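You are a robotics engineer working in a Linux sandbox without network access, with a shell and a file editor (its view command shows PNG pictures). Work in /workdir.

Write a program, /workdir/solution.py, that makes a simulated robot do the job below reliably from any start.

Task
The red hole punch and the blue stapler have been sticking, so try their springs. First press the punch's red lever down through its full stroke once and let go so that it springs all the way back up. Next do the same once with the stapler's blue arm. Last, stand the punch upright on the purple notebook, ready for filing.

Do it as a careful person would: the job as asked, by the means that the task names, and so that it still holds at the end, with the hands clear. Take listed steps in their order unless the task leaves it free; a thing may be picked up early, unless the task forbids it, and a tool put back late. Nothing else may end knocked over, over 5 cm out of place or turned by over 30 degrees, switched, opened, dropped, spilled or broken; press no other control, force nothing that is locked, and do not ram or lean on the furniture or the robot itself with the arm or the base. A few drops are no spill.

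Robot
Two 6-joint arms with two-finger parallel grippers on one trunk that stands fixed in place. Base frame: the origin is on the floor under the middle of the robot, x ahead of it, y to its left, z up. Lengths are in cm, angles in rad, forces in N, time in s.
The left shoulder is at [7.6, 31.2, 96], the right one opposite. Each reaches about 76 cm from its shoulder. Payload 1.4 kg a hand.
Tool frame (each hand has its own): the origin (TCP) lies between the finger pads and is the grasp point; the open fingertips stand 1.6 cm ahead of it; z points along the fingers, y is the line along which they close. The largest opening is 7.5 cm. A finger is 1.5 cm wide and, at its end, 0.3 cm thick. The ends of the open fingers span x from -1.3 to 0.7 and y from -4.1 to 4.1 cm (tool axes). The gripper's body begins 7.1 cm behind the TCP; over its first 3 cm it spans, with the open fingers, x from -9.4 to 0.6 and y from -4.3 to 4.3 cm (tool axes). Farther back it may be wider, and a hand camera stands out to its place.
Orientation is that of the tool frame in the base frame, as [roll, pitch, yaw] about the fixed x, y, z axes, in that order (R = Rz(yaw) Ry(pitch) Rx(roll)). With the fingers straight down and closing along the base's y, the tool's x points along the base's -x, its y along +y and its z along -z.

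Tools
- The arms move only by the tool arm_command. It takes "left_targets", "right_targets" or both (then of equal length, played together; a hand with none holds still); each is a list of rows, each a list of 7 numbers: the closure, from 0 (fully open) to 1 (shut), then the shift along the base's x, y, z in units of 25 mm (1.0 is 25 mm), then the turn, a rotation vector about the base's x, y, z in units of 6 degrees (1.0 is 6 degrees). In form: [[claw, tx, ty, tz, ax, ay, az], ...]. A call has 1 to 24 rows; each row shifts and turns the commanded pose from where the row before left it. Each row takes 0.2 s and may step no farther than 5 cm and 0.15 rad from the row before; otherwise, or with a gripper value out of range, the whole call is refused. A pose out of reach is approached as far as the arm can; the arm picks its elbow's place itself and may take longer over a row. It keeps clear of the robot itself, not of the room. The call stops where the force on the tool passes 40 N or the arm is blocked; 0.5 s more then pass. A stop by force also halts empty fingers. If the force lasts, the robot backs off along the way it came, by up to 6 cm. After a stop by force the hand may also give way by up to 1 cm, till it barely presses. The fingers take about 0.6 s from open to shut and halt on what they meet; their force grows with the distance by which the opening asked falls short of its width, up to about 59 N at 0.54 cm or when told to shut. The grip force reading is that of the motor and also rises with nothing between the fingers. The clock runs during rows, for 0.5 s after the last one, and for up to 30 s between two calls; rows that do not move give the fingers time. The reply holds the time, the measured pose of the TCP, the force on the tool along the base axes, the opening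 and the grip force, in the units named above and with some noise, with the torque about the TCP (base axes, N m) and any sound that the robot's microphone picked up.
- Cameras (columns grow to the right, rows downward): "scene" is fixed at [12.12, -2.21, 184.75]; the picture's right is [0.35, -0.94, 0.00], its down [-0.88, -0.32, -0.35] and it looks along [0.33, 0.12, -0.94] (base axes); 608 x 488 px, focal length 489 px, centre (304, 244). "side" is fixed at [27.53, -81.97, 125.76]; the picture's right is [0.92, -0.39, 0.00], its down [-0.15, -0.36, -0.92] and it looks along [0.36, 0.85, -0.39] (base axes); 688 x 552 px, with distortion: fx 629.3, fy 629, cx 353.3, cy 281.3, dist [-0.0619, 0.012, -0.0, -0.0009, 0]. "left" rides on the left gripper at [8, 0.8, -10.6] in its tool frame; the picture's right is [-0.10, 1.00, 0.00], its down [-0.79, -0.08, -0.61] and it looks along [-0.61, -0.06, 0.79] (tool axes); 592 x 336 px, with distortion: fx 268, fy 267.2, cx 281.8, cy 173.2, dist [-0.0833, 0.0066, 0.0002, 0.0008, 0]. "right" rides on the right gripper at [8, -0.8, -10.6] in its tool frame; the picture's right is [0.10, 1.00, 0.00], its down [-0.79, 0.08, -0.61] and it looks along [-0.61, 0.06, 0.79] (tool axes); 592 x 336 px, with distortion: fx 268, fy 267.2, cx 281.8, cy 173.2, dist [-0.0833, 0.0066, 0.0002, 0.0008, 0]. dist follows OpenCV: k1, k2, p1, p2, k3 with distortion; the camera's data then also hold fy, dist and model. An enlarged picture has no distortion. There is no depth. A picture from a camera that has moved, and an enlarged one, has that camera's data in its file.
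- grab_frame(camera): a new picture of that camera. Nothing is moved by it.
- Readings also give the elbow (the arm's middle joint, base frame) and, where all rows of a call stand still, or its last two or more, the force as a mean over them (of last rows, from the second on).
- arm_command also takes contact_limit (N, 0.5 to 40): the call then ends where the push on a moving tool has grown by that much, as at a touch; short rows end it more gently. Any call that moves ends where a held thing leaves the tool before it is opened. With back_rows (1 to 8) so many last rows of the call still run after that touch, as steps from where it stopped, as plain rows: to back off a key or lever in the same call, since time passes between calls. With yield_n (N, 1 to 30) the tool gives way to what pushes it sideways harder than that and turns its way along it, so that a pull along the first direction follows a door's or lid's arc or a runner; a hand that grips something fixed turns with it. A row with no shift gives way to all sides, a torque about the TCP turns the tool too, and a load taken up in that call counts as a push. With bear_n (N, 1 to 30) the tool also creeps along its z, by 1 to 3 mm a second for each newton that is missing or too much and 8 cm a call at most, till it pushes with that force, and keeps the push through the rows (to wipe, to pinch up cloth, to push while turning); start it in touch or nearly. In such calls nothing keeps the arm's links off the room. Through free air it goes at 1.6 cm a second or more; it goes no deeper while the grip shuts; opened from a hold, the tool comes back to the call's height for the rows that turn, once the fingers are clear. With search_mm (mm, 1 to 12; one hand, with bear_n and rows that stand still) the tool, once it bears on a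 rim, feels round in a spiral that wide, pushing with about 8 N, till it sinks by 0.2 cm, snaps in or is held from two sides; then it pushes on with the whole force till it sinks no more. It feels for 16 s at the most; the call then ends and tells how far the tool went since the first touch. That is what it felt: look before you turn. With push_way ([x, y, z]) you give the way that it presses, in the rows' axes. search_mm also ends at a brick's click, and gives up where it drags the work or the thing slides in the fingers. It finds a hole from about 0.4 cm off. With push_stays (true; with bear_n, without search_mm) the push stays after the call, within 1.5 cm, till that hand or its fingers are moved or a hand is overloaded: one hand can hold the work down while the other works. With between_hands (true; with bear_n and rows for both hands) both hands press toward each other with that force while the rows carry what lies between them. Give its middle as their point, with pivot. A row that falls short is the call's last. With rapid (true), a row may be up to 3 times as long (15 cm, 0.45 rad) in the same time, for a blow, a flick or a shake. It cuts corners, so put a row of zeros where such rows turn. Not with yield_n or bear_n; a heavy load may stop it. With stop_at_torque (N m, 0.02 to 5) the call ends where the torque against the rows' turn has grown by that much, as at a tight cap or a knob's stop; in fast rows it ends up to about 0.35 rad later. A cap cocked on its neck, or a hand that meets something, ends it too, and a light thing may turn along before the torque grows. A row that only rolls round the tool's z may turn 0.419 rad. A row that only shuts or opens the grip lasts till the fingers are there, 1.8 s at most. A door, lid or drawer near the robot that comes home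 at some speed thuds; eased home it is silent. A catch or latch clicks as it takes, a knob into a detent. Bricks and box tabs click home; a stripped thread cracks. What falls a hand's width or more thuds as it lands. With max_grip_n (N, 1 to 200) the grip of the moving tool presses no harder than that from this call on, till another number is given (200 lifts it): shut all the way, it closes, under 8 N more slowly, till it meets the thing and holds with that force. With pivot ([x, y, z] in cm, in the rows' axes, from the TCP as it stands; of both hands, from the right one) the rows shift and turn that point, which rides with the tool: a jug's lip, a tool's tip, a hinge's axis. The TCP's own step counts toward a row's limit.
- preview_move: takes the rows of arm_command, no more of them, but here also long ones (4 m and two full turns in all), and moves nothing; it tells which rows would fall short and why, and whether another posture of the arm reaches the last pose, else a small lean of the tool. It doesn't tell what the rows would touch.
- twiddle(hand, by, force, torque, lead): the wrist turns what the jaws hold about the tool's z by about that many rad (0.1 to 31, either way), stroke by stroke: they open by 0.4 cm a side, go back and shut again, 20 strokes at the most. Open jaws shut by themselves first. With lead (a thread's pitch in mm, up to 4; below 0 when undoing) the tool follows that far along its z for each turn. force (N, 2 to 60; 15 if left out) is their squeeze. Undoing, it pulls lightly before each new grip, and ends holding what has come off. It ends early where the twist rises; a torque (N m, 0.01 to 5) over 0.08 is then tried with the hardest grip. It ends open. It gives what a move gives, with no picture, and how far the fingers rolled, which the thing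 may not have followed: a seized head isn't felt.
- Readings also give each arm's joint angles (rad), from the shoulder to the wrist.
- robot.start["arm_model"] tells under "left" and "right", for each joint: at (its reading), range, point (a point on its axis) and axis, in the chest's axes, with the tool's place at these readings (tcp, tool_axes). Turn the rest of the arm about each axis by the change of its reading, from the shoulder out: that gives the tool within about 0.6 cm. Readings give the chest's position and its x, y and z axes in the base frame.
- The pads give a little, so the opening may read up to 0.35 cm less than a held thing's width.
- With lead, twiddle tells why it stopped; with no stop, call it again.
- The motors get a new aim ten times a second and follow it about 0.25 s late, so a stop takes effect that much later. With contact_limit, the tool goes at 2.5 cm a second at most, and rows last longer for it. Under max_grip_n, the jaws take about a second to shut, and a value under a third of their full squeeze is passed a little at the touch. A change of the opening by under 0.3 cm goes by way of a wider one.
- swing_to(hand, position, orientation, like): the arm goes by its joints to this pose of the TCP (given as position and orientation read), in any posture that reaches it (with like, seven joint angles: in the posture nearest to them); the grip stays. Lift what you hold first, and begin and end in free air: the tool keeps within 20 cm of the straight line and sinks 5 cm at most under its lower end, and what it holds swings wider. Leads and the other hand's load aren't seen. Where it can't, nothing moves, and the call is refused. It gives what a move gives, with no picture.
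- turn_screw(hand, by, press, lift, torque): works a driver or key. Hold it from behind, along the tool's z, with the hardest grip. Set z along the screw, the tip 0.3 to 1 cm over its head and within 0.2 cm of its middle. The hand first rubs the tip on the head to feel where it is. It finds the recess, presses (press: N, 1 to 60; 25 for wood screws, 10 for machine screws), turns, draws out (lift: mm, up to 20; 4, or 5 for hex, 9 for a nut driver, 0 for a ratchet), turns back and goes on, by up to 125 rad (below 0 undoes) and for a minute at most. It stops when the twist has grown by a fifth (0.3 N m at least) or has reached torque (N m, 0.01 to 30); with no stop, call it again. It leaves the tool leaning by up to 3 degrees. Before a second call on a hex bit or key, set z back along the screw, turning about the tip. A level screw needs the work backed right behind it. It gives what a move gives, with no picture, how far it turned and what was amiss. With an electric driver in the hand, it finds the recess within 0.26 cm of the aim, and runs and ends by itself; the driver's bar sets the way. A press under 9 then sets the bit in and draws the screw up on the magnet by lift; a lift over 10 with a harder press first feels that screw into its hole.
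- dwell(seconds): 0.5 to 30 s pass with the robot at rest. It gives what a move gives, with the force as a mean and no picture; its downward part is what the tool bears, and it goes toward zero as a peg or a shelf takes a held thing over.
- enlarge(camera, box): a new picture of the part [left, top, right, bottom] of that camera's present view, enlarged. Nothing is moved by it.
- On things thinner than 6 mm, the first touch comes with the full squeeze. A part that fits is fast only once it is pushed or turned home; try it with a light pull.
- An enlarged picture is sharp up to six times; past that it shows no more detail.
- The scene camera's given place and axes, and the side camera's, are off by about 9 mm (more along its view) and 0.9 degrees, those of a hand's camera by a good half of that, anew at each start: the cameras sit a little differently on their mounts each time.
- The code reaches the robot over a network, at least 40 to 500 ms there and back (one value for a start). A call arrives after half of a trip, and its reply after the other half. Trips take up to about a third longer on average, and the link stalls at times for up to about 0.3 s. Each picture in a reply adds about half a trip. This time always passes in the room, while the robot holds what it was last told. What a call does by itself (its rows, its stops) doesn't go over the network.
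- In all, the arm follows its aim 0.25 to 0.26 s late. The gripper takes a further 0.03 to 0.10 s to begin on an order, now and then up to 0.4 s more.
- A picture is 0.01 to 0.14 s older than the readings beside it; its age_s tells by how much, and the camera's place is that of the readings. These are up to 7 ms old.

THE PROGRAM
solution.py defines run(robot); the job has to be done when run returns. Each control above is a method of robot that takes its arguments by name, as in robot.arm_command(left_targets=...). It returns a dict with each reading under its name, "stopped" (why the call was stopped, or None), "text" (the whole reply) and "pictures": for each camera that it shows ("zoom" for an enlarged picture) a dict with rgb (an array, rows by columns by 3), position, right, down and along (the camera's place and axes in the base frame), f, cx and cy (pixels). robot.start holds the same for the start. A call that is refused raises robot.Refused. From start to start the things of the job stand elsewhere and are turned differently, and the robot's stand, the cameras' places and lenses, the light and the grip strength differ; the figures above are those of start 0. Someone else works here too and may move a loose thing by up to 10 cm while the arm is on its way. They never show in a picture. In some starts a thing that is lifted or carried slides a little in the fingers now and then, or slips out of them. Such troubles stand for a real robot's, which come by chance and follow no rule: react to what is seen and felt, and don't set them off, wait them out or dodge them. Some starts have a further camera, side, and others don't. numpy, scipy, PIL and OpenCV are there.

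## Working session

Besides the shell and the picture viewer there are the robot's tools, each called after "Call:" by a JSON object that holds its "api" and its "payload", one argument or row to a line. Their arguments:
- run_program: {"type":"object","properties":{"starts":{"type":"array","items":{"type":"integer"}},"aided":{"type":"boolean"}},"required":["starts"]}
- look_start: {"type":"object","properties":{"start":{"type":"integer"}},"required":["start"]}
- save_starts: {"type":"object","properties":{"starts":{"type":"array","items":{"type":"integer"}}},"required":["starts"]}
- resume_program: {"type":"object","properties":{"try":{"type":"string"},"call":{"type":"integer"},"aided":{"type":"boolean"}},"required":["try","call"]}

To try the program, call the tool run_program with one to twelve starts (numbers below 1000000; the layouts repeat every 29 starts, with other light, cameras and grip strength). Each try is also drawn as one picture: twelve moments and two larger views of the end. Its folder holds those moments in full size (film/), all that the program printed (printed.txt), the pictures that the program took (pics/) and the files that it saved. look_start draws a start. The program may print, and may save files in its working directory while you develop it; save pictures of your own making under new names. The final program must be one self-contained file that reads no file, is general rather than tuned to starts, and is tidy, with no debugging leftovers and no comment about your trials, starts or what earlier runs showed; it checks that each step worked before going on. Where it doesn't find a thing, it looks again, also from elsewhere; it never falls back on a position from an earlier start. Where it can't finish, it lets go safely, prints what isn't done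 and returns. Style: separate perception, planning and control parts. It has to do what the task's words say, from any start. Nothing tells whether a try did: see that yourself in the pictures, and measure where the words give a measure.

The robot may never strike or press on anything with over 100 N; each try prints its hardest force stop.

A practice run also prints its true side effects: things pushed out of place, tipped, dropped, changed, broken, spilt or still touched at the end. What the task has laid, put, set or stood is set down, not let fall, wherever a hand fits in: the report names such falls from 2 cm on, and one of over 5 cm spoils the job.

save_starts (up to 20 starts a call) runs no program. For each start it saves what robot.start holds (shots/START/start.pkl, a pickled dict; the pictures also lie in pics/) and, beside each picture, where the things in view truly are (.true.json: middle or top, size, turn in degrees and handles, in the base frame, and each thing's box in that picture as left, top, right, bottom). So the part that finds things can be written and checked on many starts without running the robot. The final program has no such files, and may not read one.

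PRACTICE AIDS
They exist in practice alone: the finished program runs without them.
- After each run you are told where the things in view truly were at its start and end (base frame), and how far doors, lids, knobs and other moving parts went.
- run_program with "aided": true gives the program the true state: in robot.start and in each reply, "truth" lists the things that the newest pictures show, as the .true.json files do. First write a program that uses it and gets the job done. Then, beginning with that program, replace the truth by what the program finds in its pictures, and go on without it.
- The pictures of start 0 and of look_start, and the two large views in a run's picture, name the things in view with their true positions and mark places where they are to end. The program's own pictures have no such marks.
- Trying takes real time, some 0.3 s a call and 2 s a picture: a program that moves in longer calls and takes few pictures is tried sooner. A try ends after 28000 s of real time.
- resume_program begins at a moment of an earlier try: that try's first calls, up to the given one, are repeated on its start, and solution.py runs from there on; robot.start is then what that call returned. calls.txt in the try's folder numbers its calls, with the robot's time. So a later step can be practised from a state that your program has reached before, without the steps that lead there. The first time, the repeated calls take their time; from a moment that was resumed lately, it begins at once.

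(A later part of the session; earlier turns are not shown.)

```bash
cd /workdir && cat src/c_planning.py
```

```text
# ============================================================================ planning

SIDES = ("left", "right")
PINCH_OPENING, RELEASE_OPENING = 4.2, 4.6
GRASP_DEPTHS = (2.2, 1.75, 1.3)
LEVER_SLOPE, LEVER_THICKNESS = 13 * DEG, 0.9
STANDOFF = 6.5
SHOVE_HEIGHT, SHOVE_STANDOFF = 1.0, 3.0
HOVER = 9.0
ROUTE_LEGS, BRISK_TURN = 20, 2.0
LOAD_SAG, ROCKING_RADIUS, FRICTION_RADIUS = 4.0, 3.5, 7.5
SECOND_MOVE_COST, SHOVE_COST, AWKWARD_PRESS_COST, TIGHT_FIT_COST = 5.0, 12.0, 12.0, 15.0
IN_FULL_VIEW = np.array([-4.0, 0, 14.5])
JOINT_STIFFNESS = np.array([8000, 8000, 8000, 1000, 1000, 1000])  # N cm per rad
WRIST_LEAN, MOST_LAG, SHOULDER_LIFT = 14 * DEG, 14 * DEG, 12 * DEG
PUNCH_FACES = [ConvexHull(piece).equations for piece in PUNCH.coloured(0) + PUNCH.black + [PUNCH_PINS]]


def affordable(options):
    """Of these options, each led by its cost, the possible ones, the cheapest first."""
    return sorted((option for option in options if option[0] < np.inf), key=itemgetter(0))


def angle_about(axis, start, end):
    return np.arctan2(np.cross(start, end) @ axis, (start * end).sum(-1) - (start @ axis) * (end @ axis))


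def pointing(azimuth, slope, roll=0.0):
    """Orientation of a hand that points this way and down by slope; unrolled, it closes level."""
    return turn(Z, azimuth) @ turn(Y, np.pi / 2 + slope) @ turn(Z, roll)


class Kinematics:
    """Closed-form inverse kinematics of one arm, from the robot's own model of it."""

    JOINTS = [0, 1, 3, 4, 5, 6]

    def __init__(self, start, side):
        model = start["arm_model"][side]
        chest = pose(np.transpose(start["chest axes"]), start["chest position"])
        self.angles, self.limits, points, axes = (np.array(model[key], float)[self.JOINTS]
                                                  for key in ("at", "range", "point", "axis"))
        self.points = apply(chest, points)
        self.axes = [chest[:3, :3] @ unit(axis) for axis in axes]
        self.tool = chest @ pose(Rotation.from_matrix(np.transpose(model["tool_axes"])).as_matrix(), model["tcp"])
        self.wrist = self.points[5] + self.axes[5] * ((self.points[4] - self.points[5]) @ self.axes[5])

    def solve(self, tools):
        """Joint angles for a stack of poses, and the room left in cm (0.1 rad of a joint counts as 1)."""
        points, axes, across = self.points, self.axes, self.axes[1]
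        motion = tools @ np.linalg.inv(self.tool)
        wrist = apply(motion, [self.wrist])[:, 0] - points[0]
        swivel = angle_about(axes[0], self.wrist - points[0], wrist)
        rest = turn(axes[0], -swivel) @ motion[:, :3, :3]
        aim = rest @ axes[5]
        yaw = np.arcsin(np.clip(aim @ across, -1, 1)) - np.arcsin(axes[5] @ across)
        yaw *= np.sign(np.cross(axes[4], axes[5]) @ across)
        pitch = angle_about(across, turn(axes[4], yaw) @ axes[5], aim)
        roll = angle_about(axes[5], axes[4], turn(axes[4], -yaw) @ turn(across, -pitch) @ rest @ axes[4])
        target = (turn(axes[0], -swivel) @ wrist[..., None])[..., 0] + points[0] - points[1]
        target -= turn(across, pitch) @ (self.wrist - points[3])
        upper, fore = points[2] - points[1], points[3] - points[2]
        a, b, span = np.linalg.norm(upper), np.linalg.norm(fore), np.linalg.norm(target, axis=1)
        bent = angle_about(across, upper, fore)
        elbow = np.sign(bent) * np.arccos(np.clip((span ** 2 - a * a - b * b) / (2 * a * b), -1, 1)) - bent
        shoulder = angle_about(across, upper + turn(across, elbow) @ fore, target)
        changes = np.column_stack([swivel, shoulder, elbow, pitch - shoulder - elbow, yaw, roll])
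        middle, half = self.limits.mean(1), np.ptp(self.limits, axis=1) / 2
        off_middle = wrap(self.angles + changes - middle)
        return middle + off_middle, np.minimum(10 * (half - np.abs(off_middle)).min(1), a + b - span)

    def links(self, angles):
        """How each link is moved from the model's pose at these joint angles."""
        turns = [turn_about(turn(axis, change), point)
                 for axis, change, point in zip(self.axes, angles - self.angles, self.points)]
        return list(accumulate(turns, np.matmul))

    def pushing(self, tool, force):
        """The command under which the soft joints push the fingertips down this hard at this pose.

        The push is upright, unless that would strain the wrist; then it leans as far as it must.
        """
        angles = self.solve(tool[None])[0][0]
        links, tip = self.links(angles), apply(tool, FINGERTIP)
        arms = np.array([tip - apply(link, point) for link, point in zip(links, self.points)])
        axes = np.array([link[:3, :3] @ axis for link, axis in zip(links, self.axes)])
        for lean in np.linspace(0, max(np.arccos(-unit(arms[3])[2]) - WRIST_LEAN, 0), 12):
            push = force * (np.tan(lean) * unit(arms[3] * (1, 1, 0)) - Z)
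            lags = np.cross(axes, arms) @ push / JOINT_STIFFNESS
            if np.linalg.norm(lags @ axes) < MOST_LAG:
                break
        return self.links(angles + lags)[-1] @ self.tool

    def lifted(self, tool):
        """Where the hand gets from this pose when the shoulder alone lifts the arm a little."""
        angles = self.solve(tool[None])[0][0]
        angles[1] -= SHOULDER_LIFT
        return self.links(np.clip(angles, *(self.limits + (0.1, -0.1)).T))[-1] @ self.tool

    def bearing(self, point):
        """Azimuth of a point, seen from the arm's foot."""
        return np.arctan2(*(point - self.points[0])[1::-1])

    def facing(self, tool):
        """Azimuth of a hand's fingers, counted without a jump anywhere in the arm's range."""
        bearing = self.bearing(tool[:3, 3])
        return bearing + wrap(np.arctan2(tool[1, 2], tool[0, 2]) - bearing)


def lookout(thing, rotation):
    """The pose, in this orientation, from which a hand's camera has the whole thing in view."""
    return pose(rotation, thing.position + 3.5 * Z - rotation @ IN_FULL_VIEW)


@dataclass(frozen=True, eq=False)
class Press:
    """A push on a lever with the shut fingers: the arm, its hand's orientation, and the place in the thing's frame."""
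    side: str
    rotation: np.ndarray
    button: np.ndarray

    def hand(self, tip):
        """The hand's pose with its fingertips at this point."""
        return pose(self.rotation, tip - self.rotation @ FINGERTIP)

    def top(self, thing):
        """Where to meet the lever: a little short for a slanting hand, which creeps ahead as it pushes."""
        short = np.interp(np.arcsin(-self.rotation[2, 2]) / DEG, (50, 65), (0.6, 0))
        return apply(thing.pose, self.button) - short * unit(self.rotation[:, 2] * (1, 1, 0))

    def bottom(self, thing):
        return apply(thing.pose @ thing.shape.swing(thing.shape.stroke), self.button)


@lru_cache
def hand_points(opening):
    """Points all over the hand and its camera, in the tool frame."""
    motor = [[3.3 * np.cos(a) - 4.4, 3.3 * np.sin(a), z] for a in np.arange(8) * np.pi / 4 for z in range(-27, -11, 3)]
    camera = grid((3.5, 6.5, 9, 11.5), (-2.3, 2.3), (-14, -9.5))
    return np.vstack([finger_points(opening, -1), finger_points(opening, 1), RAIL, motor, camera])


@dataclass(frozen=True, eq=False)
class Grasp:
    """A pinch of the edge of the punch's lever, in the punch's frame.

    It is held with the lever flat between the pads. The hand's entry may be steeper than that, to
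    clear things nearby or to stay within reach; the punch then tilts to suit it as it is lifted.
    """
    entry: np.ndarray
    held: np.ndarray
    opening: float
    depth: float = 0.0
    cost: float = 0.0

    @cached_property
    def steepness(self):
        return np.linalg.norm(gap(self.entry, self.held)[1])

    @property
    def wedged(self):
        """Whether the entry is so steep that the lever first lies askew between the pads."""
        return self.steepness > 30 * DEG

    @property
    def release(self):
        """The grasp as the hand leaves it, with the punch upright."""
        return Grasp(self.held, self.held, RELEASE_OPENING)

    def backed(self, distance):
        return shifted(self.entry, -distance * (self.entry if self.wedged else self.held)[:3, 2])

    @property
    def hover(self):
        """Where the hand comes in from, and first looks at the punch."""
        return shifted(self.backed(STANDOFF + 3), 3 * Z) if self.wedged else shifted(self.backed(STANDOFF), HOVER * Z)

    @property
    def raised(self):
        """Where the hand has the punch just off the top."""
        return shifted(self.tilt() @ self.held, Z)

    def lays_askew(self, goal):
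        """Whether the punch is put down at this pose as it was taken up: on the top, a level hand has no room."""
        return self.wedged and goal[2, 3] < TOP_HEIGHT + NOTEBOOK.size[2] / 2

    def touchdown(self, goal):
        """Where to bring the tilted punch so that it ends at this pose, for it rocks back toward the hand."""
        return goal @ pose(position=ROCKING_RADIUS * np.cross(gap(self.held, self.entry)[1], Z))

    def tilt(self, share=1.0):
        """How the held punch stands on its lowest corner while the hand keeps this share of its entry's steepness."""
        tilted = turn_about(turn_by(share * gap(self.held, self.entry)[1]), PUNCH_MIDDLE)
        return shifted(tilted, -apply(tilted, PUNCH_BOX)[:, 2].min() * Z)


def lever_grasp(heading, steepness, roll, depth):
    """The grasp from this far round from the lever's front, this much steeper than it, and this deep over its edge.

    From behind the lever's side, the hand is steepened about that edge, so that a pad meets it squarely.
    """
    normal = turn(X, -LEVER_SLOPE) @ Z
    square = np.clip(heading, -np.pi / 2, np.pi / 2)
    along, inward = turn(normal, np.array([heading, square])) @ np.cross(normal, X)
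    x = np.sign(heading) * np.interp(abs(heading) / DEG, (0, 30, 45, 75), (0, 2.85, 4.2, 5.3))
    y = np.interp(abs(heading) / DEG, (0, 45, 75, 105, 135), (-4.8, -4.2, -3.45, -2.7, -2.2))
    rim = np.array([x, y, 6.78 - (y + 3.5) * np.tan(LEVER_SLOPE) - 0.003 * x * x])
    held = pose(np.column_stack([np.cross(normal, along), normal, along]) @ turn(Z, roll), rim + depth * along)
    steepen = turn(np.cross(normal, inward), steepness)
    entry = pose(steepen @ held[:3, :3], held[:3, 3] + 0.8 * np.sin(steepness) * Z)
    shallow = 2 * (max(GRASP_DEPTHS) - depth)
    cost = shallow + (heading / DEG / 60) ** 2 + (steepness / DEG / 12) ** 1.5
    grasp = Grasp(entry, held, PINCH_OPENING, depth, cost)
    if not grasp.wedged:
        return grasp
    reach = depth + FINGERTIP[2] - 0.5
    span = reach * np.cos(heading - square) + 0.7 * abs(np.sin(heading - square))
    width = span * np.tan(steepness) + LEVER_THICKNESS / np.cos(steepness)
    between = rim - LEVER_THICKNESS / 2 * normal + steepen @ (width / 2 * normal + (reach - FINGERTIP[2]) * along)
    return replace(grasp, entry=pose(entry[:3, :3], between), opening=min(width + 2.6, FULL_OPENING),
                   cost=shallow + 1.5 * abs(np.sin(2 * heading)) + (heading / DEG / 90) ** 4 + steepness / DEG / 10)


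def from_punch(points):
    """The least distance of these points, given in the punch's frame, from the punch."""
    return min((points @ planes[:, :3].T + planes[:, 3]).max(-1).min() for planes in PUNCH_FACES)


def lever_grasps():
    """Grasps all round the lever's edge that keep the open hand off the punch, coming and going."""
    def room(grasp):
        tools = np.array([grasp.backed(distance) for distance in (0, 1, 2, 4)])
        return from_punch(apply(tools, hand_points(grasp.opening)))

    grasps = [lever_grasp(*np.radians(angles), depth)
              for *angles, depth in product(range(-135, 136, 15), (0, 10, 20, 35, 45, 55), (0, 180), GRASP_DEPTHS)
              if abs(angles[0]) <= 60 or angles[1] > 30]
    return [grasp for grasp in grasps if room(grasp) > 0.55 and room(grasp.release) > 0.2]


@dataclass(frozen=True, eq=False)
class Transfer:
    """One move of the punch: the arm, the grasp, the hand's poses on the way, and the punch's at the end."""
    side: str
    grasp: Grasp
    way: np.ndarray
    goal: np.ndarray


@dataclass(frozen=True, eq=False)
class Shove:
    """A push on the side of the punch's base with the shut fingers, in the punch's frame."""
    side: str
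    touch: np.ndarray
    shift: np.ndarray

    def backed(self, distance):
        return shifted(self.touch, -distance * unit(self.touch[:3, 2] * (1, 1, 0)) + distance / 4 * Z)

    @property
    def end(self):
        return shifted(self.touch, self.shift)


def shoved(point, shift):
    """Where the punch slides to, in its own frame, when this point of it is pushed along; its middle swings behind."""
    aim, arm = angle_about(Z, shift, -point), np.linalg.norm(point[:2])
    growth = np.exp(np.linalg.norm(shift) * arm / (arm ** 2 + FRICTION_RADIUS ** 2))
    return shifted(turn_about(turn(Z, 2 * np.arctan(growth * np.tan(aim / 2)) - aim), point), shift)


class Planner:
    """Chooses arms and hand poses that are within reach and clear of the scene.

    Whim gives a cost to add to each choice, so that one that has failed need not be made again.
    """

    def __init__(self, kinematics, grasps, scene, whim):
        self.kinematics, self.grasps, self.scene, self.whim = kinematics, grasps, scene, whim

    def clearance(self, points, obstacles, top=True):
        """For each set of points, its least distance from the clutter, these things and the top."""
        gaps = [self.scene.from_clutter(points)]
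        if top:
            gaps.append(np.maximum(points[..., 2] - TOP_HEIGHT, -self.scene.from_edge(points)))
        for shape in obstacles:
            local = apply(np.linalg.inv(self.scene[shape].pose), points)
            gaps.append((np.abs(local) - np.multiply(shape.size, (0.5, 0.5, 1))).max(-1))
        return np.min(gaps, 0).min(-1)

    def strain(self, side, tools, hand, obstacles=(STAPLER, NOTEBOOK)):
        """A cost for each pose that grows as reach or clearance run short; endless where they fail."""
        room = self.kinematics[side].solve(tools)[1]
        cost, reached = np.full(len(tools), np.inf), room > 1.0
        clear = self.clearance(apply(tools[reached], hand), obstacles)
        shortfall = np.maximum(3.5 - room[reached], 0) ** 2 / 2 + np.maximum(3.0 - clear, 0) ** 2 / 2
        tightness = np.select([clear > 0.8, clear > 0.3, clear > -0.5], [0, 1, 2], np.inf)
        cost[reached] = shortfall + tightness * TIGHT_FIT_COST
        return cost

    def press_cost(self, press, thing):
        """Cost of looking at a lever, coming down on it and pushing it home in this way."""
        kinematics, hand = self.kinematics[press.side], hand_points(0)
        hand, others = hand[hand[:, 2] < -4], [shape for shape in THINGS if shape is not thing.shape]
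        high, low = press.hand(press.top(thing)), press.hand(press.bottom(thing))
        tools = np.array([lookout(thing, press.rotation), shifted(high, 4 * Z), high])
        cost = max(*self.strain(press.side, tools, hand, THINGS), *self.strain(press.side, low[None], hand, others))
        if cost == np.inf or kinematics.solve(kinematics.pushing(low, thing.shape.press_force + 5)[None])[1] < 0:
            return np.inf
        return cost

    def press(self, shape):
        """Cost and plan of the best way to press a thing's lever; under a shallow hand the soft arm gives too much."""
        thing, best, least = self.scene[shape], None, np.inf
        ways = product(SIDES, shape.buttons, range(80, 30, -5), (0, -20, 20), (0, -45, 45, -90, 90))
        for side, button, slope, veer, roll in ways:
            cost = ((80 - slope) / 12) ** 2 + 2 * max(50 - slope, 0) + self.whim()
            cost += abs(veer) / 20 + abs(roll) / 30 + abs(button[0]) / 1.5
            if cost < least:
                azimuth = self.kinematics[side].bearing(apply(thing.pose, button)) + veer * DEG
                press = Press(side, pointing(azimuth, slope * DEG, roll * DEG), button)
                cost += self.press_cost(press, thing)
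                best, least = (press, cost) if cost < least else (best, least)
        return least, best

    def grasp_costs(self, side, grasp, places):
        """Strain of coming to the lever, or leaving it, with the punch at each of these poses."""
        costs = np.zeros(len(places))
        for tools in (places @ grasp.entry, places @ grasp.backed(STANDOFF), places @ grasp.hover):
            left = np.isfinite(costs)
            if left.any():
                costs[left] = np.maximum(costs[left], self.strain(side, tools[left], hand_points(grasp.opening)))
        return costs

    @cached_property
    def notebook_places(self):
        """Poses of the punch wholly on the notebook, and their costs."""
        book = self.scene[NOTEBOOK]
        places, costs = [], []
        for x, y, yaw in product((-1, 0, 1), (-3, -1.5, 0, 1.5, 3), np.arange(36) * 10 * DEG):
            punch = Thing(PUNCH, apply(book.pose, (x, y, NOTEBOOK.size[2])), yaw)
            if book.covers(punch.footprint(-0.5)).all() and self.scene.from_edge(punch.position) > 4:
                places.append(punch.pose)
                crowding = max(4 - self.scene.from_clutter(punch.footprint(steps=5)).min(), 0)
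                close_to_edge = sum(not book.covers(punch.footprint(margin)).all() for margin in (0, 0.5, 1.0))
                costs.append((x * x + y * y / 3 + crowding ** 2 / 2 + close_to_edge) / 2)
        return np.reshape(places, (-1, 4, 4)), np.array(costs)

    def bare_places(self, nearer):
        """Poses of the punch on the bare top around it, or only those nearer to the robot, and their costs."""
        shifts = grid(np.arange(-18, -5 if nearer else 9, 2), np.arange(-16, 17, 2), [TOP_HEIGHT])
        spots = self.scene[PUNCH].position * (1, 1, 0) + shifts
        front = min(self.scene[shape].footprint()[:, 0].min() for shape in THINGS)
        spots = spots[(self.scene.from_edge(spots) > 6) & (spots[:, 0] > front + 1)]
        places = np.reshape([pose(turn(Z, yaw), spot) for spot in spots for yaw in np.arange(24) * 15 * DEG],
                            (-1, 4, 4))
        clear = self.clearance(apply(places, PUNCH_BOX), (STAPLER, NOTEBOOK), top=False)
        costs = (np.maximum(3.5 - clear, 0) ** 2 + np.maximum(8 - self.scene.from_edge(places[:, :3, 3]), 0) ** 2) / 3
        return places[clear > 1.5], costs[clear > 1.5]

    def route(self, side, grasp, goal):
        """Hand poses that take the raised punch up, and over to above the goal, or None.

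        The way is clear of everything even if the arm sags, but no higher than it has to be.
        """
        punch, kinematics = self.scene[PUNCH], self.kinematics[side]
        if kinematics.solve(punch.pose[None] @ grasp.raised)[1] < 0:
            return None
        askew = grasp.lays_askew(goal)
        shift = (grasp.touchdown(goal) if askew else goal)[:3, 3] - punch.position
        turned = kinematics.facing(goal @ grasp.held) - kinematics.facing(punch.pose @ grasp.held)
        shares = np.linspace(0, 1, ROUTE_LEGS + 1)
        spots = punch.position + np.outer(shares, shift * (1, 1, 0)) + max(shift[2], 0) * Z
        if shift[0] < 0:
            spots[:, 0] = punch.position[0] + shift[0] * np.minimum(2.5 * shares, 1)
        levelling = np.maximum(1 - 2 * shares, 0)
        tiltings = [np.ones_like(shares)] if askew else [0 * levelling, 0.6 * levelling]
        for tilts, rate in product(tiltings, (abs(turned), max(abs(turned), BRISK_TURN))):
            yaws = punch.yaw + np.clip(turned, -rate * shares, rate * shares)
            low = np.array([pose(turn(Z, yaw), spot) @ grasp.tilt(tilt) for yaw, spot, tilt in zip(yaws, spots, tilts)])
            for lift in np.arange(0.5, CLUTTER_HEIGHT + 3, 1.5):
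                sagged = shifted(low, lift * Z)
                way = shifted(sagged, LOAD_SAG * Z) @ grasp.held
                if (self.clearance(apply(sagged, PUNCH_BOX), (STAPLER, NOTEBOOK), top=False).min() > 1.4
                        and self.strain(side, way, hand_points(1)).max() < TIGHT_FIT_COST):
                    return way
        return None

    def first_with_route(self, options):
        """The cheapest of the options (cost, side, grasp, goal) that has a route: its cost and transfer."""
        for cost, side, grasp, goal in affordable(options)[:60]:
            way = self.route(side, grasp, goal)
            if way is not None:
                return cost, Transfer(side, grasp, way, goal)
        return np.inf, None

    def best_place(self, side, grasp):
        """Cost and pose of the best place on the notebook; on the long way there, a poor grasp counts once more."""
        places, costs = self.notebook_places
        costs = costs + grasp.cost + self.grasp_costs(side, grasp.release, places)
        return (costs.min(), places[costs.argmin()]) if np.isfinite(costs).any() else (np.inf, None)

    def onward_costs(self, places):
        """For each of these poses of the punch, the cost of getting it onto the notebook from there in one move."""
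        costs = np.full(len(places), np.inf)
        for side, grasp in product(SIDES, self.grasps):
            if grasp.depth == max(GRASP_DEPTHS) and (end := self.best_place(side, grasp)[0]) < np.inf:
                costs = np.minimum(costs, grasp.cost + end + self.grasp_costs(side, grasp, places))
        return costs

    def transfer(self, nearer=False):
        """Cost and plan of a lift onto the notebook, to a bare place from where that is easier, or just nearer."""
        start = self.scene[PUNCH].pose
        picks = affordable((grasp.cost + self.grasp_costs(side, grasp, start[None])[0] + self.whim(), side, grasp)
                           for side, grasp in product(SIDES, self.grasps))
        options = []
        for pick, side, grasp in [] if nearer else picks:
            cost, goal = self.best_place(side, grasp)
            options.append((pick + cost, side, grasp, goal))
        direct = self.first_with_route(options)
        if not picks or direct[0] < picks[0][0] + SECOND_MOVE_COST:
            return direct
        bare, bare_costs = self.bare_places(nearer)
        bare_costs += SECOND_MOVE_COST + self.effort(start, bare) + self.onward_costs(bare)
        bare, bare_costs = bare[bare_costs < np.inf], bare_costs[bare_costs < np.inf]
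        options = []
        for pick, side, grasp in picks[:20]:
            costs = pick + bare_costs + self.grasp_costs(side, grasp if grasp.wedged else grasp.release, bare)
            options += [(costs[k], side, grasp, bare[k]) for k in np.argsort(costs)[:6]]
        return min(direct, self.first_with_route(options), key=itemgetter(0))

    def shove_cost(self, shove, goal):
        """Strain of a shove that takes the punch to this pose; only the fingertips may meet it."""
        punch, hand = self.scene[PUNCH], hand_points(0)
        hand = hand[hand[:, 2] < 0]
        if min(from_punch(apply(tool, hand)) for tool in (shove.touch, np.linalg.solve(goal, shove.end))) < 0.3:
            return np.inf
        tools = punch.pose @ [shove.backed(SHOVE_STANDOFF), shove.touch, shove.end]
        return self.strain(shove.side, np.array([lookout(punch, tools[0, :3, :3]), *tools]), hand).max()

    def shove(self):
        """Cost and plan of a push that slides the punch to where it is easier to pick up."""
        start, pushes = self.scene[PUNCH].pose, []
        for inward, along, veer, length in product((X, Y, -X, -Y), (-4, 0, 4), (-25, 0, 25), (4, 7)):
            point = SHOVE_HEIGHT * Z - inward * PUNCH.size / 2 + along * np.cross(Z, inward)
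            pushes.append((point, length * turn(Z, veer * DEG) @ inward))
        goals = np.array([shoved(*push) for push in pushes])
        places = start @ goals
        free = (self.clearance(apply(places, PUNCH_BOX), (STAPLER, NOTEBOOK), top=False) > 1.5)
        free &= self.scene.from_edge(places[:, :3, 3]) > 6
        costs = np.where(free, SHOVE_COST + self.effort(start, places) + self.onward_costs(places), np.inf)
        options = []
        for cost, goal, (point, shift) in affordable(zip(costs, goals, pushes)):
            for side, veer, slope, roll in product(SIDES, (0, -35, 35), (30, 50), (0, -90, 90)):
                rotation = pointing(np.arctan2(shift[1], shift[0]) + veer * DEG, slope * DEG, roll * DEG)
                shove = Shove(side, pose(rotation, point - rotation @ FINGERTIP), shift)
                options.append((cost + abs(veer) / 35 + self.shove_cost(shove, goal) + self.whim(), shove))
        return min(affordable(options), key=itemgetter(0), default=(np.inf, None))

    def next_move(self):
        """A transfer of the punch, or a shove where all transfers are awkward; None if there is neither."""
        best = self.transfer()
        return (best if best[0] < SHOVE_COST else min(best, self.shove(), key=itemgetter(0)))[1]

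    @staticmethod
    def effort(start, goals):
        """A cost for shifting and turning the punch from one pose to each of the others."""
        turned = np.abs(angle_about(Z, start[:3, 0], goals[:, :3, 0]))
        return np.linalg.norm(goals[:, :3, 3] - start[:3, 3], axis=1) / 20 + turned / 2
```

```bash
cd /workdir && cat dev/dbg.py && cat dev/build.sh && cat dev/lg.sh && cat dev/res.py && cat runs/047_start24/printed.txt && cat runs/047_start24/calls.txt | tr '\n' ';' | cut -c1-4000
```

```text
# ---- development hooks
import pickle, traceback
np.set_printoptions(precision=2, suppress=True, linewidth=220)
_D = {'n': 0, 'fits': [], 'truth': {}, 'scenes': [], 'start': None}
def log(*a):
    with open('log.txt', 'a') as f: print(*a, file=f)
_print = print
def print(*a, **k):
    _print(*a, **k)
    if 'file' not in k: _print('>>>', *a, file=open('log.txt', 'a'))
def _tr():
    T = _D['truth']; o = []
    if 'hole punch' in T: t = T['hole punch']; o.append(f"P{t['centre']} y{t['yaw']:.0f} t{t['tilt']}")
    if 'hole punch' in T and 'hole punch lever' in T and T['hole punch']['tilt']:
        l = T['hole punch lever']; v = np.array(l['centre']) - T['hole punch']['centre']; a = np.array(l['axis']); f = np.array([-a[1], a[0], 0])
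        o.append(f"(far_down {np.degrees(np.arctan2(v @ f, v[2]) - np.arctan2(-1.03, 3.9)):.0f} side {np.degrees(np.arcsin(a[2])):.0f})")
    for n in ('hole punch lever', 'stapler arm'):
        if n in T: o.append(str(T[n]['now']))
    return ' '.join(o)
_call = Rig.call
def call(self, control, **kw):
    _D['n'] += 1
    r = _call(self, control, **kw)
    _D['truth'].update({t['name']: t for t in r.get('truth', [])})
    if r.get('pictures'): _D['pic'] = list(r['pictures'].values())[0]
    if control in ('arm_command', 'swing_to'):
        sd = kw.get('hand') or ('left' if 'left_targets' in kw else 'right')
        d = np.sum(kw[sd + '_targets'], 0)[1:4] * 2.5 if control == 'arm_command' else 'swing'
        _D.setdefault('moves', []).append((_D['n'], control, sd, kw, {k[len(sd) + 1:]: v for k, v in r.items() if k.startswith(sd)}, r['stopped']))
        log(' ', _D['n'], sd[0], d, '->', np.array(r[sd + '_position']), 'F', np.array(r.get(sd + '_mean force', r[sd + '_wrist_force'])).round(1), 'w', r[sd + '_gripper_width'], f'sl{np.degrees(np.arcsin(-Rotation.from_euler("xyz", r[sd + "_orientation"]).as_matrix()[2, 2])):.0f}', _tr(), (r['stopped'] or '')[28:90])
    return r
Rig.call = call
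_vinit = View.__init__
def vinit(self, picture, tool=None, opening=0.0, shift=(0, 0, 0)):
    _vinit(self, picture, tool, opening, shift); self.args = (picture, tool, opening, np.array(shift))
View.__init__ = vinit
def _true(sh):
    T = _D['truth']
    try:
        if sh is PUNCH: t = T['hole punch']; return np.r_[t['centre'][:2], t['foot_top_z'][0]], t['yaw']
        if sh is STAPLER:
            t = T['stapler arm']; a = np.array(t['axis']); y = np.array([-a[1], a[0], 0]); return np.r_[(np.array(t['pivot']) - 5.9 * y)[:2], 80], np.degrees(np.arctan2(a[1], a[0]))
        t = T['notebook']; return np.r_[t['centre'][:2], 80], t['yaw']
    except KeyError: return None
_fit = Outline.fit
def fit(self, guess, spread):
    f = _fit(self, guess, spread)
    if self.view.tool is not None:
        t = _true(f.shape)
        log('FIT', _D['n'], f.shape.name, f.position, f'yaw {f.yaw/DEG:.1f} ang {f.angle/DEG:.1f} skew', f.skew / DEG, f'm {f.match:.2f} c {f.cost:.0f} mount', self.view.args[3], 'd', f.position - guess.position, *(('ERR', f.position - t[0], round(wrap(f.yaw - t[1] * DEG) / DEG, 1)) if t else ()))
        _D['fits'].append(dict(n=_D['n'], name=f.shape.name, guess=(guess.position, guess.yaw, guess.angle, guess.skew), spread=tuple(spread), found=(f.position, f.yaw, f.angle, f.skew), true=t, truth=dict(_D['truth'])))
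    return f
Outline.fit = fit
_look = Arm.look
def look(self):
    v = _look(self); _D.setdefault('views', {})[_D['n']] = v.args; return v
Arm.look = look
_survey = Job.survey
def survey(self, *a):
    s = _survey(self, *a)
    log('SURVEY', _D['n'], *[f'{sh.name} {s[sh].position} y{s[sh].yaw/DEG:.0f} m{s[sh].match:.2f};' for sh in s.things], 'off', s.offset, 'front', s.front)
    return s
Job.survey = survey
_sinit = Scene.__init__
def sinit(self, view, things, offset):
    _sinit(self, view, things, offset); _D['scenes'].append((view.args[0], [(t.shape.name, t.position, t.yaw) for t in things], dict(_D['truth'])))
Scene.__init__ = sinit
def gname(g):
    a = g.held[:3, 0] * np.sign(g.held[2, 1]); return f"d{np.degrees(np.arctan2(-a[1],-a[0])):.0f}/m{g.steepness/DEG:.0f}/{'u' if g.held[2,1]>0 else 'n'}{g.depth}"
_carry = Job.carry
def carry(self, t):
    g = t.goal; log('CARRY', t.side, gname(t.grasp), g[:3, 3], f'yaw {yaw_of(g)/DEG:.0f}'); return _carry(self, t)
Job.carry = carry
_plan = required
def required(*a):
    t = _plan(*a)
    if isinstance(t, Transfer):
        g = t.goal; log('PLAN', t.side, gname(t.grasp), 'final' if g[2, 3] > 81 else 'aside', g[:3, 3], f'yaw {np.degrees(np.arctan2(g[1,0],g[0,0])):.0f} h {t.way[-1][2,3]-86.7:.1f}')
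    elif isinstance(t, Shove):
        g = shoved(apply(t.touch, FINGERTIP), t.shift); log('PLAN', t.side, 'SHOVE at', apply(t.touch, FINGERTIP), 'by', t.shift, f'slope {np.degrees(np.arcsin(-t.touch[2,2])):.0f} y_z {t.touch[2,1]:.1f} expect', g[:2, 3], f'{yaw_of(g)/DEG:.0f}')
    elif isinstance(t, np.ndarray): log('PLAN new goal', t[:3, 3])
    else: log('PLAN', t.side, f'slope {np.degrees(np.arcsin(-t.rotation[2,2])):.0f} y_z {t.rotation[2,1]:.2f} x{t.button[0]:.0f}')
    return t
_run = run
def run(robot):
    _D['truth'].update({t['name']: t for t in robot.start.get('truth', [])})
    _D['start'] = {k: v for k, v in robot.start.items()}
    try: _run(robot)
    except Exception as e: log(traceback.format_exc()); _print("CRASH", repr(e))
    finally: _D.pop('pic', None); pickle.dump(_D, open('dump.pkl', 'wb'))
#!/bin/sh
cd /workdir; cat src/*.py > dev/sol.py; cp dev/sol.py solution.py; for f in "$@"; do cat $f >> solution.py; done
#!/bin/sh
# lg.sh RUN FROM TO : log lines between two call numbers
awk -v a=$2 -v b=$3 '{n=($1 ~ /^[0-9]+$/)?$1:(($1=="FIT"||$1=="SURVEY")?$2:n); if(n>=a && n<=b) print}' /workdir/runs/$1/log.txt | sed -E 's/ +/ /g; s/\[ /[/g; s/ \]/]/g; s/mount \[[^]]*\] //; s/-0\.0 -0\.0//' | cut -c1-${4:-170}

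# ---- resume harness
import re as _re
def resumed(robot, runname, upto):
    D = pickle.load(open(f'/workdir/runs/{runname}/dump.pkl', 'rb'))
    now = dict(robot.start); merged = {**D['start'], **now, 'pictures': D['start']['pictures']}
    class Proxy:
        start = merged
        def __getattr__(self, k): return getattr(robot, k)
    px = Proxy(); px.start = D['start']; job = Job(px); job.rig.readings.update({k: v for k, v in now.items()})
    _D['n'] = upto; _D['start'] = D['start']; _D['truth'].update({t['name']: t for t in now.get('truth', [])})
    for n, c, sd, kw, r, st in D['moves']:
        if n > upto: break
        arm = job.arms[sd]
        job.rig.readings.update({f'{sd}_{k}': v for k, v in r.items()})
        if c == 'swing_to': arm.command = pose(Rotation.from_euler('xyz', kw['orientation']).as_matrix(), kw['position'])
        else:
            for row in np.array(kw[sd + '_targets']):
                arm.command = pose(Rotation.from_rotvec(row[4:] * ROW_TURN).as_matrix() @ arm.command[:3, :3], arm.command[:3, 3] + row[1:4] * 2.5); arm.closure = row[0]
        if st: arm.command = arm.pose
    return job
def run(robot):
    try: experiment(robot)
    except Exception as e: log(traceback.format_exc()); _print("CRASH", repr(e))
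    finally: _D.pop('pic', None); pickle.dump(_D, open('dump.pkl', 'wb'))
Trying again: swing_to was refused: it found no way there; nothing moved
Trying again: swing_to was refused: it found no way there; nothing moved
Trying again: swing_to was refused: it found no way there; nothing moved
Done.
1 2.0 s swing_to;2 3.6 s arm_command;3 4.6 s swing_to;4 6.0 s swing_to;5 6.1 s grab_frame;6 6.3 s enlarge;7 12.0 s swing_to;8 13.0 s swing_to;9 13.1 s grab_frame;10 17.6 s arm_command;11 19.2 s arm_command;12 19.4 s grab_frame;13 21.0 s arm_command;14 22.2 s arm_command;15 23.4 s arm_command;16 24.6 s arm_command;17 24.7 s grab_frame;18 25.9 s arm_command;19 26.7 s arm_command;20 27.5 s arm_command;21 28.3 s arm_command;22 29.1 s arm_command;23 30.0 s arm_command;24 30.8 s arm_command;25 31.6 s arm_command;26 32.4 s arm_command;27 32.5 s grab_frame;28 35.6 s arm_command;29 37.0 s arm_command;30 38.8 s arm_command;31 38.9 s grab_frame;32 41.5 s arm_command;33 42.4 s swing_to;34 43.8 s swing_to;35 43.9 s grab_frame;36 47.1 s enlarge;37 51.1 s swing_to;38 52.1 s swing_to;39 52.2 s grab_frame;40 55.6 s arm_command;41 56.8 s arm_command;42 57.0 s grab_frame;43 58.5 s arm_command;44 59.8 s arm_command;45 61.0 s arm_command;46 62.2 s arm_command;47 63.4 s arm_command;48 63.5 s grab_frame;49 64.6 s arm_command;50 65.5 s arm_command;51 66.3 s arm_command;52 67.1 s arm_command;53 67.9 s arm_command;54 68.0 s grab_frame;55 70.9 s arm_command;56 72.2 s arm_command;57 73.8 s arm_command;58 74.0 s grab_frame;59 76.1 s arm_command;60 77.0 s swing_to;61 78.7 s swing_to;62 78.8 s grab_frame;63 79.0 s enlarge;64 92.9 s swing_to;65 93.0 s grab_frame;66 93.2 s enlarge;67 105.2 s swing_to;68 105.3 s grab_frame;69 105.6 s enlarge;70 120.5 s swing_to;71 120.6 s grab_frame;72 120.8 s enlarge;73 137.0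 s swing_to;74 138.1 s swing_to;75 138.2 s grab_frame;76 143.0 s arm_command;77 144.2 s arm_command;78 145.1 s arm_command;79 145.2 s grab_frame;80 146.7 s arm_command;81 147.5 s arm_command;82 147.6 s grab_frame;83 149.6 s arm_command;84 151.4 s arm_command;85 153.0 s arm_command;86 154.2 s arm_command;87 156.2 s arm_command;88 157.9 s arm_command;89 163.1 s arm_command;90 163.2 s grab_frame;91 166.2 s arm_command;92 167.4 s arm_command;93 168.6 s arm_command;94 169.8 s arm_command;95 171.1 s arm_command;96 172.3 s arm_command;97 173.5 s arm_command;98 174.7 s arm_command;99 175.9 s arm_command;100 177.2 s arm_command;101 178.3 s arm_command;102 180.7 s arm_command;103 181.5 s arm_command;104 183.5 s arm_command;105 184.9 s arm_command;106 185.8 s swing_to;107 187.7 s swing_to;108 189.5 s arm_command;109 189.6 s grab_frame;110 189.8 s enlarge;
```

View /workdir/runs/047_start24/film.png

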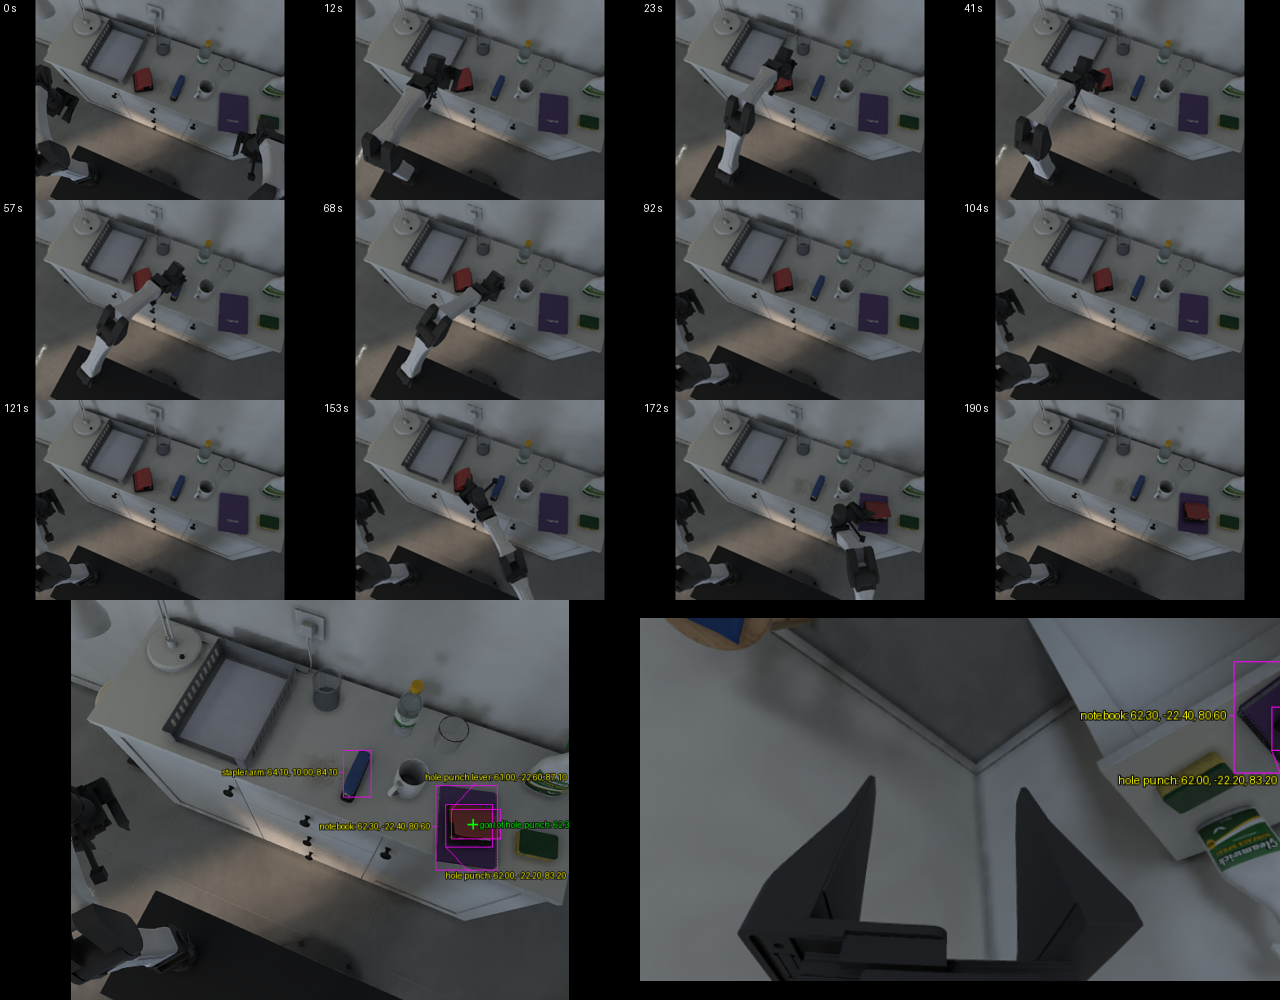

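```bash
cd /workdir && sh dev/build.sh dev/dbg.py && wc -l solution.py
```

```text
1685 solution.py
```

Call:
{"api": "run_program", "payload": {
  "starts": [22,24,26],
  "aided": true
}}

```text
start 22: the program ran to its end; ended at 151 s after 98 calls; force stops 0; side effects: none; picture: runs/048_start22/film.png
truly, at the start (base frame, cm): hole punch lever middle [65.2, 27.8, 85.8], turned to -0.0 degrees (shut 0.0, open 16.0); stapler arm middle [59.1, 10.0, 84.1], turned to -0.0 degrees (shut 0.0, open 9.0); hole punch middle [64.6, 28.6, 81.9], turned 35.0 degrees; notebook middle [61.0, -22.0, 80.6], turned 0.0 degrees; sponge middle [58.7, -40.0, 81.6]; mug middle [60.7, -3.0, 84.7], turned 150.0 degrees; spray bottle middle [76.7, -38.0, 93.5], turned -90.0 degrees; spray bottle trigger middle [76.7, -34.3, 102.5], turned to -0.0 degrees (shut 0.0, open 20.0); tumbler middle [78.7, -10.0, 84.6], turned 0.0 degrees
truly, at the end (base frame, cm): hole punch lever middle [59.9, -22.4, 87.1], turned to -0.0 degrees (shut 0.0, open 16.0); stapler arm middle [59.1, 10.0, 84.1], turned to -0.0 degrees (shut 0.0, open 9.0); hole punch middle [60.7, -21.8, 83.2], turned -54.0 degrees; notebook middle [61.0, -22.0, 80.6], turned 0.0 degrees; sponge middle [58.7, -40.0, 81.6]
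truly, parts that move: hole punch lever turns from 0 (shut) to 16 (open) degrees: -0 at the start, -0 to 15.7 on the way, -0 at the end; stapler arm turns from 0 (shut) to 9 (open) degrees: -0 at the start, -0 to 9 on the way, -0 at the end; spray bottle trigger turns from 0 (shut) to 20 (open) degrees: -0 at the start, -0 to -0 on the way, -0 at the end; top sideboard drawer slides from 0 (shut) to 308 (open) mm: 0 at the start, 0 to 0 on the way, 0 at the end
Done.

start 24: the program ran to its end; ended at 177 s after 114 calls; force stops 0; side effects: none; picture: runs/048_start24/film.png
truly, at the start (base frame, cm): hole punch lever middle [61.0, 28.4, 85.8], turned to -0.0 degrees (shut 0.0, open 16.0); stapler arm middle [64.1, 10.0, 84.1], turned to -0.0 degrees (shut 0.0, open 9.0); hole punch middle [60.5, 29.3, 81.9], turned 30.0 degrees; notebook middle [62.3, -22.4, 80.6], turned 104.0 degrees; sponge middle [63.7, -40.0, 81.6]; mug middle [65.7, -3.0, 84.7], turned 150.0 degrees; spray bottle middle [81.7, -38.0, 93.5], turned -90.0 degrees; spray bottle trigger middle [81.7, -34.3, 102.5], turned to -0.0 degrees (shut 0.0, open 20.0)
truly, at the end (base frame, cm): hole punch lever middle [61.2, -22.2, 87.1], turned to -0.0 degrees (shut 0.0, open 16.0); stapler arm middle [64.1, 10.0, 84.1], turned to -0.0 degrees (shut 0.0, open 9.0); hole punch middle [62.2, -21.8, 83.2], turned -69.0 degrees; notebook middle [62.3, -22.4, 80.6], turned 104.0 degrees
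truly, parts that move: hole punch lever turns from 0 (shut) to 16 (open) degrees: -0 at the start, -0 to 16 on the way, -0 at the end; stapler arm turns from 0 (shut) to 9 (open) degrees: -0 at the start, -0 to 9 on the way, -0 at the end; spray bottle trigger turns from 0 (shut) to 20 (open) degrees: -0 at the start, -0 to -0 on the way, -0 at the end; top sideboard drawer slides from 0 (shut) to 308 (open) mm: 0 at the start, 0 to 0 on the way, 0 at the end
Trying again: swing_to was refused: it found no way there; nothing moved
Trying again: swing_to was refused: it found no way there; nothing moved
Trying again: swing_to was refused: it found no way there; nothing moved
Done.

start 26: the program ran to its end; ended at 134 s after 101 calls; force stops 0; side effects: none; picture: runs/048_start26/film.png
truly, at the start (base frame, cm): hole punch lever middle [61.3, 26.8, 85.8], turned to -0.0 degrees (shut 0.0, open 16.0); stapler arm middle [59.1, 10.0, 84.1], turned to -0.0 degrees (shut 0.0, open 9.0); hole punch middle [61.6, 25.8, 81.9], turned -161.0 degrees; notebook middle [61.0, -22.0, 80.6], turned 0.0 degrees; sponge middle [58.7, -40.0, 81.6]; mug middle [60.7, -3.0, 84.7], turned 150.0 degrees; spray bottle middle [76.7, -38.0, 93.5], turned -90.0 degrees; spray bottle trigger middle [76.7, -34.3, 102.5], turned to -0.0 degrees (shut 0.0, open 20.0); stapler middle [59.0, 10.0, 81.6], turned 0.0 degrees; tumbler middle [78.7, -10.0, 84.6], turned 0.0 degrees
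truly, at the end (base frame, cm): hole punch lever middle [61.0, -20.2, 87.1], turned to -0.0 degrees (shut 0.0, open 16.0); stapler arm middle [59.1, 10.0, 84.1], turned to -0.0 degrees (shut 0.0, open 9.0); hole punch middle [61.0, -21.3, 83.2], turned -180.0 degrees; notebook middle [61.0, -22.0, 80.6], turned 0.0 degrees; sponge middle [58.7, -40.0, 81.6]
truly, parts that move: hole punch lever turns from 0 (shut) to 16 (open) degrees: -0 at the start, -0 to 16 on the way, -0 at the end; stapler arm turns from 0 (shut) to 9 (open) degrees: -0 at the start, -0 to 9 on the way, -0 at the end; spray bottle trigger turns from 0 (shut) to 20 (open) degrees: -0 at the start, -0 to -0 on the way, -0 at the end; top sideboard drawer slides from 0 (shut) to 308 (open) mm: 0 at the start, 0 to 0 on the way, 0 at the end
Done.
```

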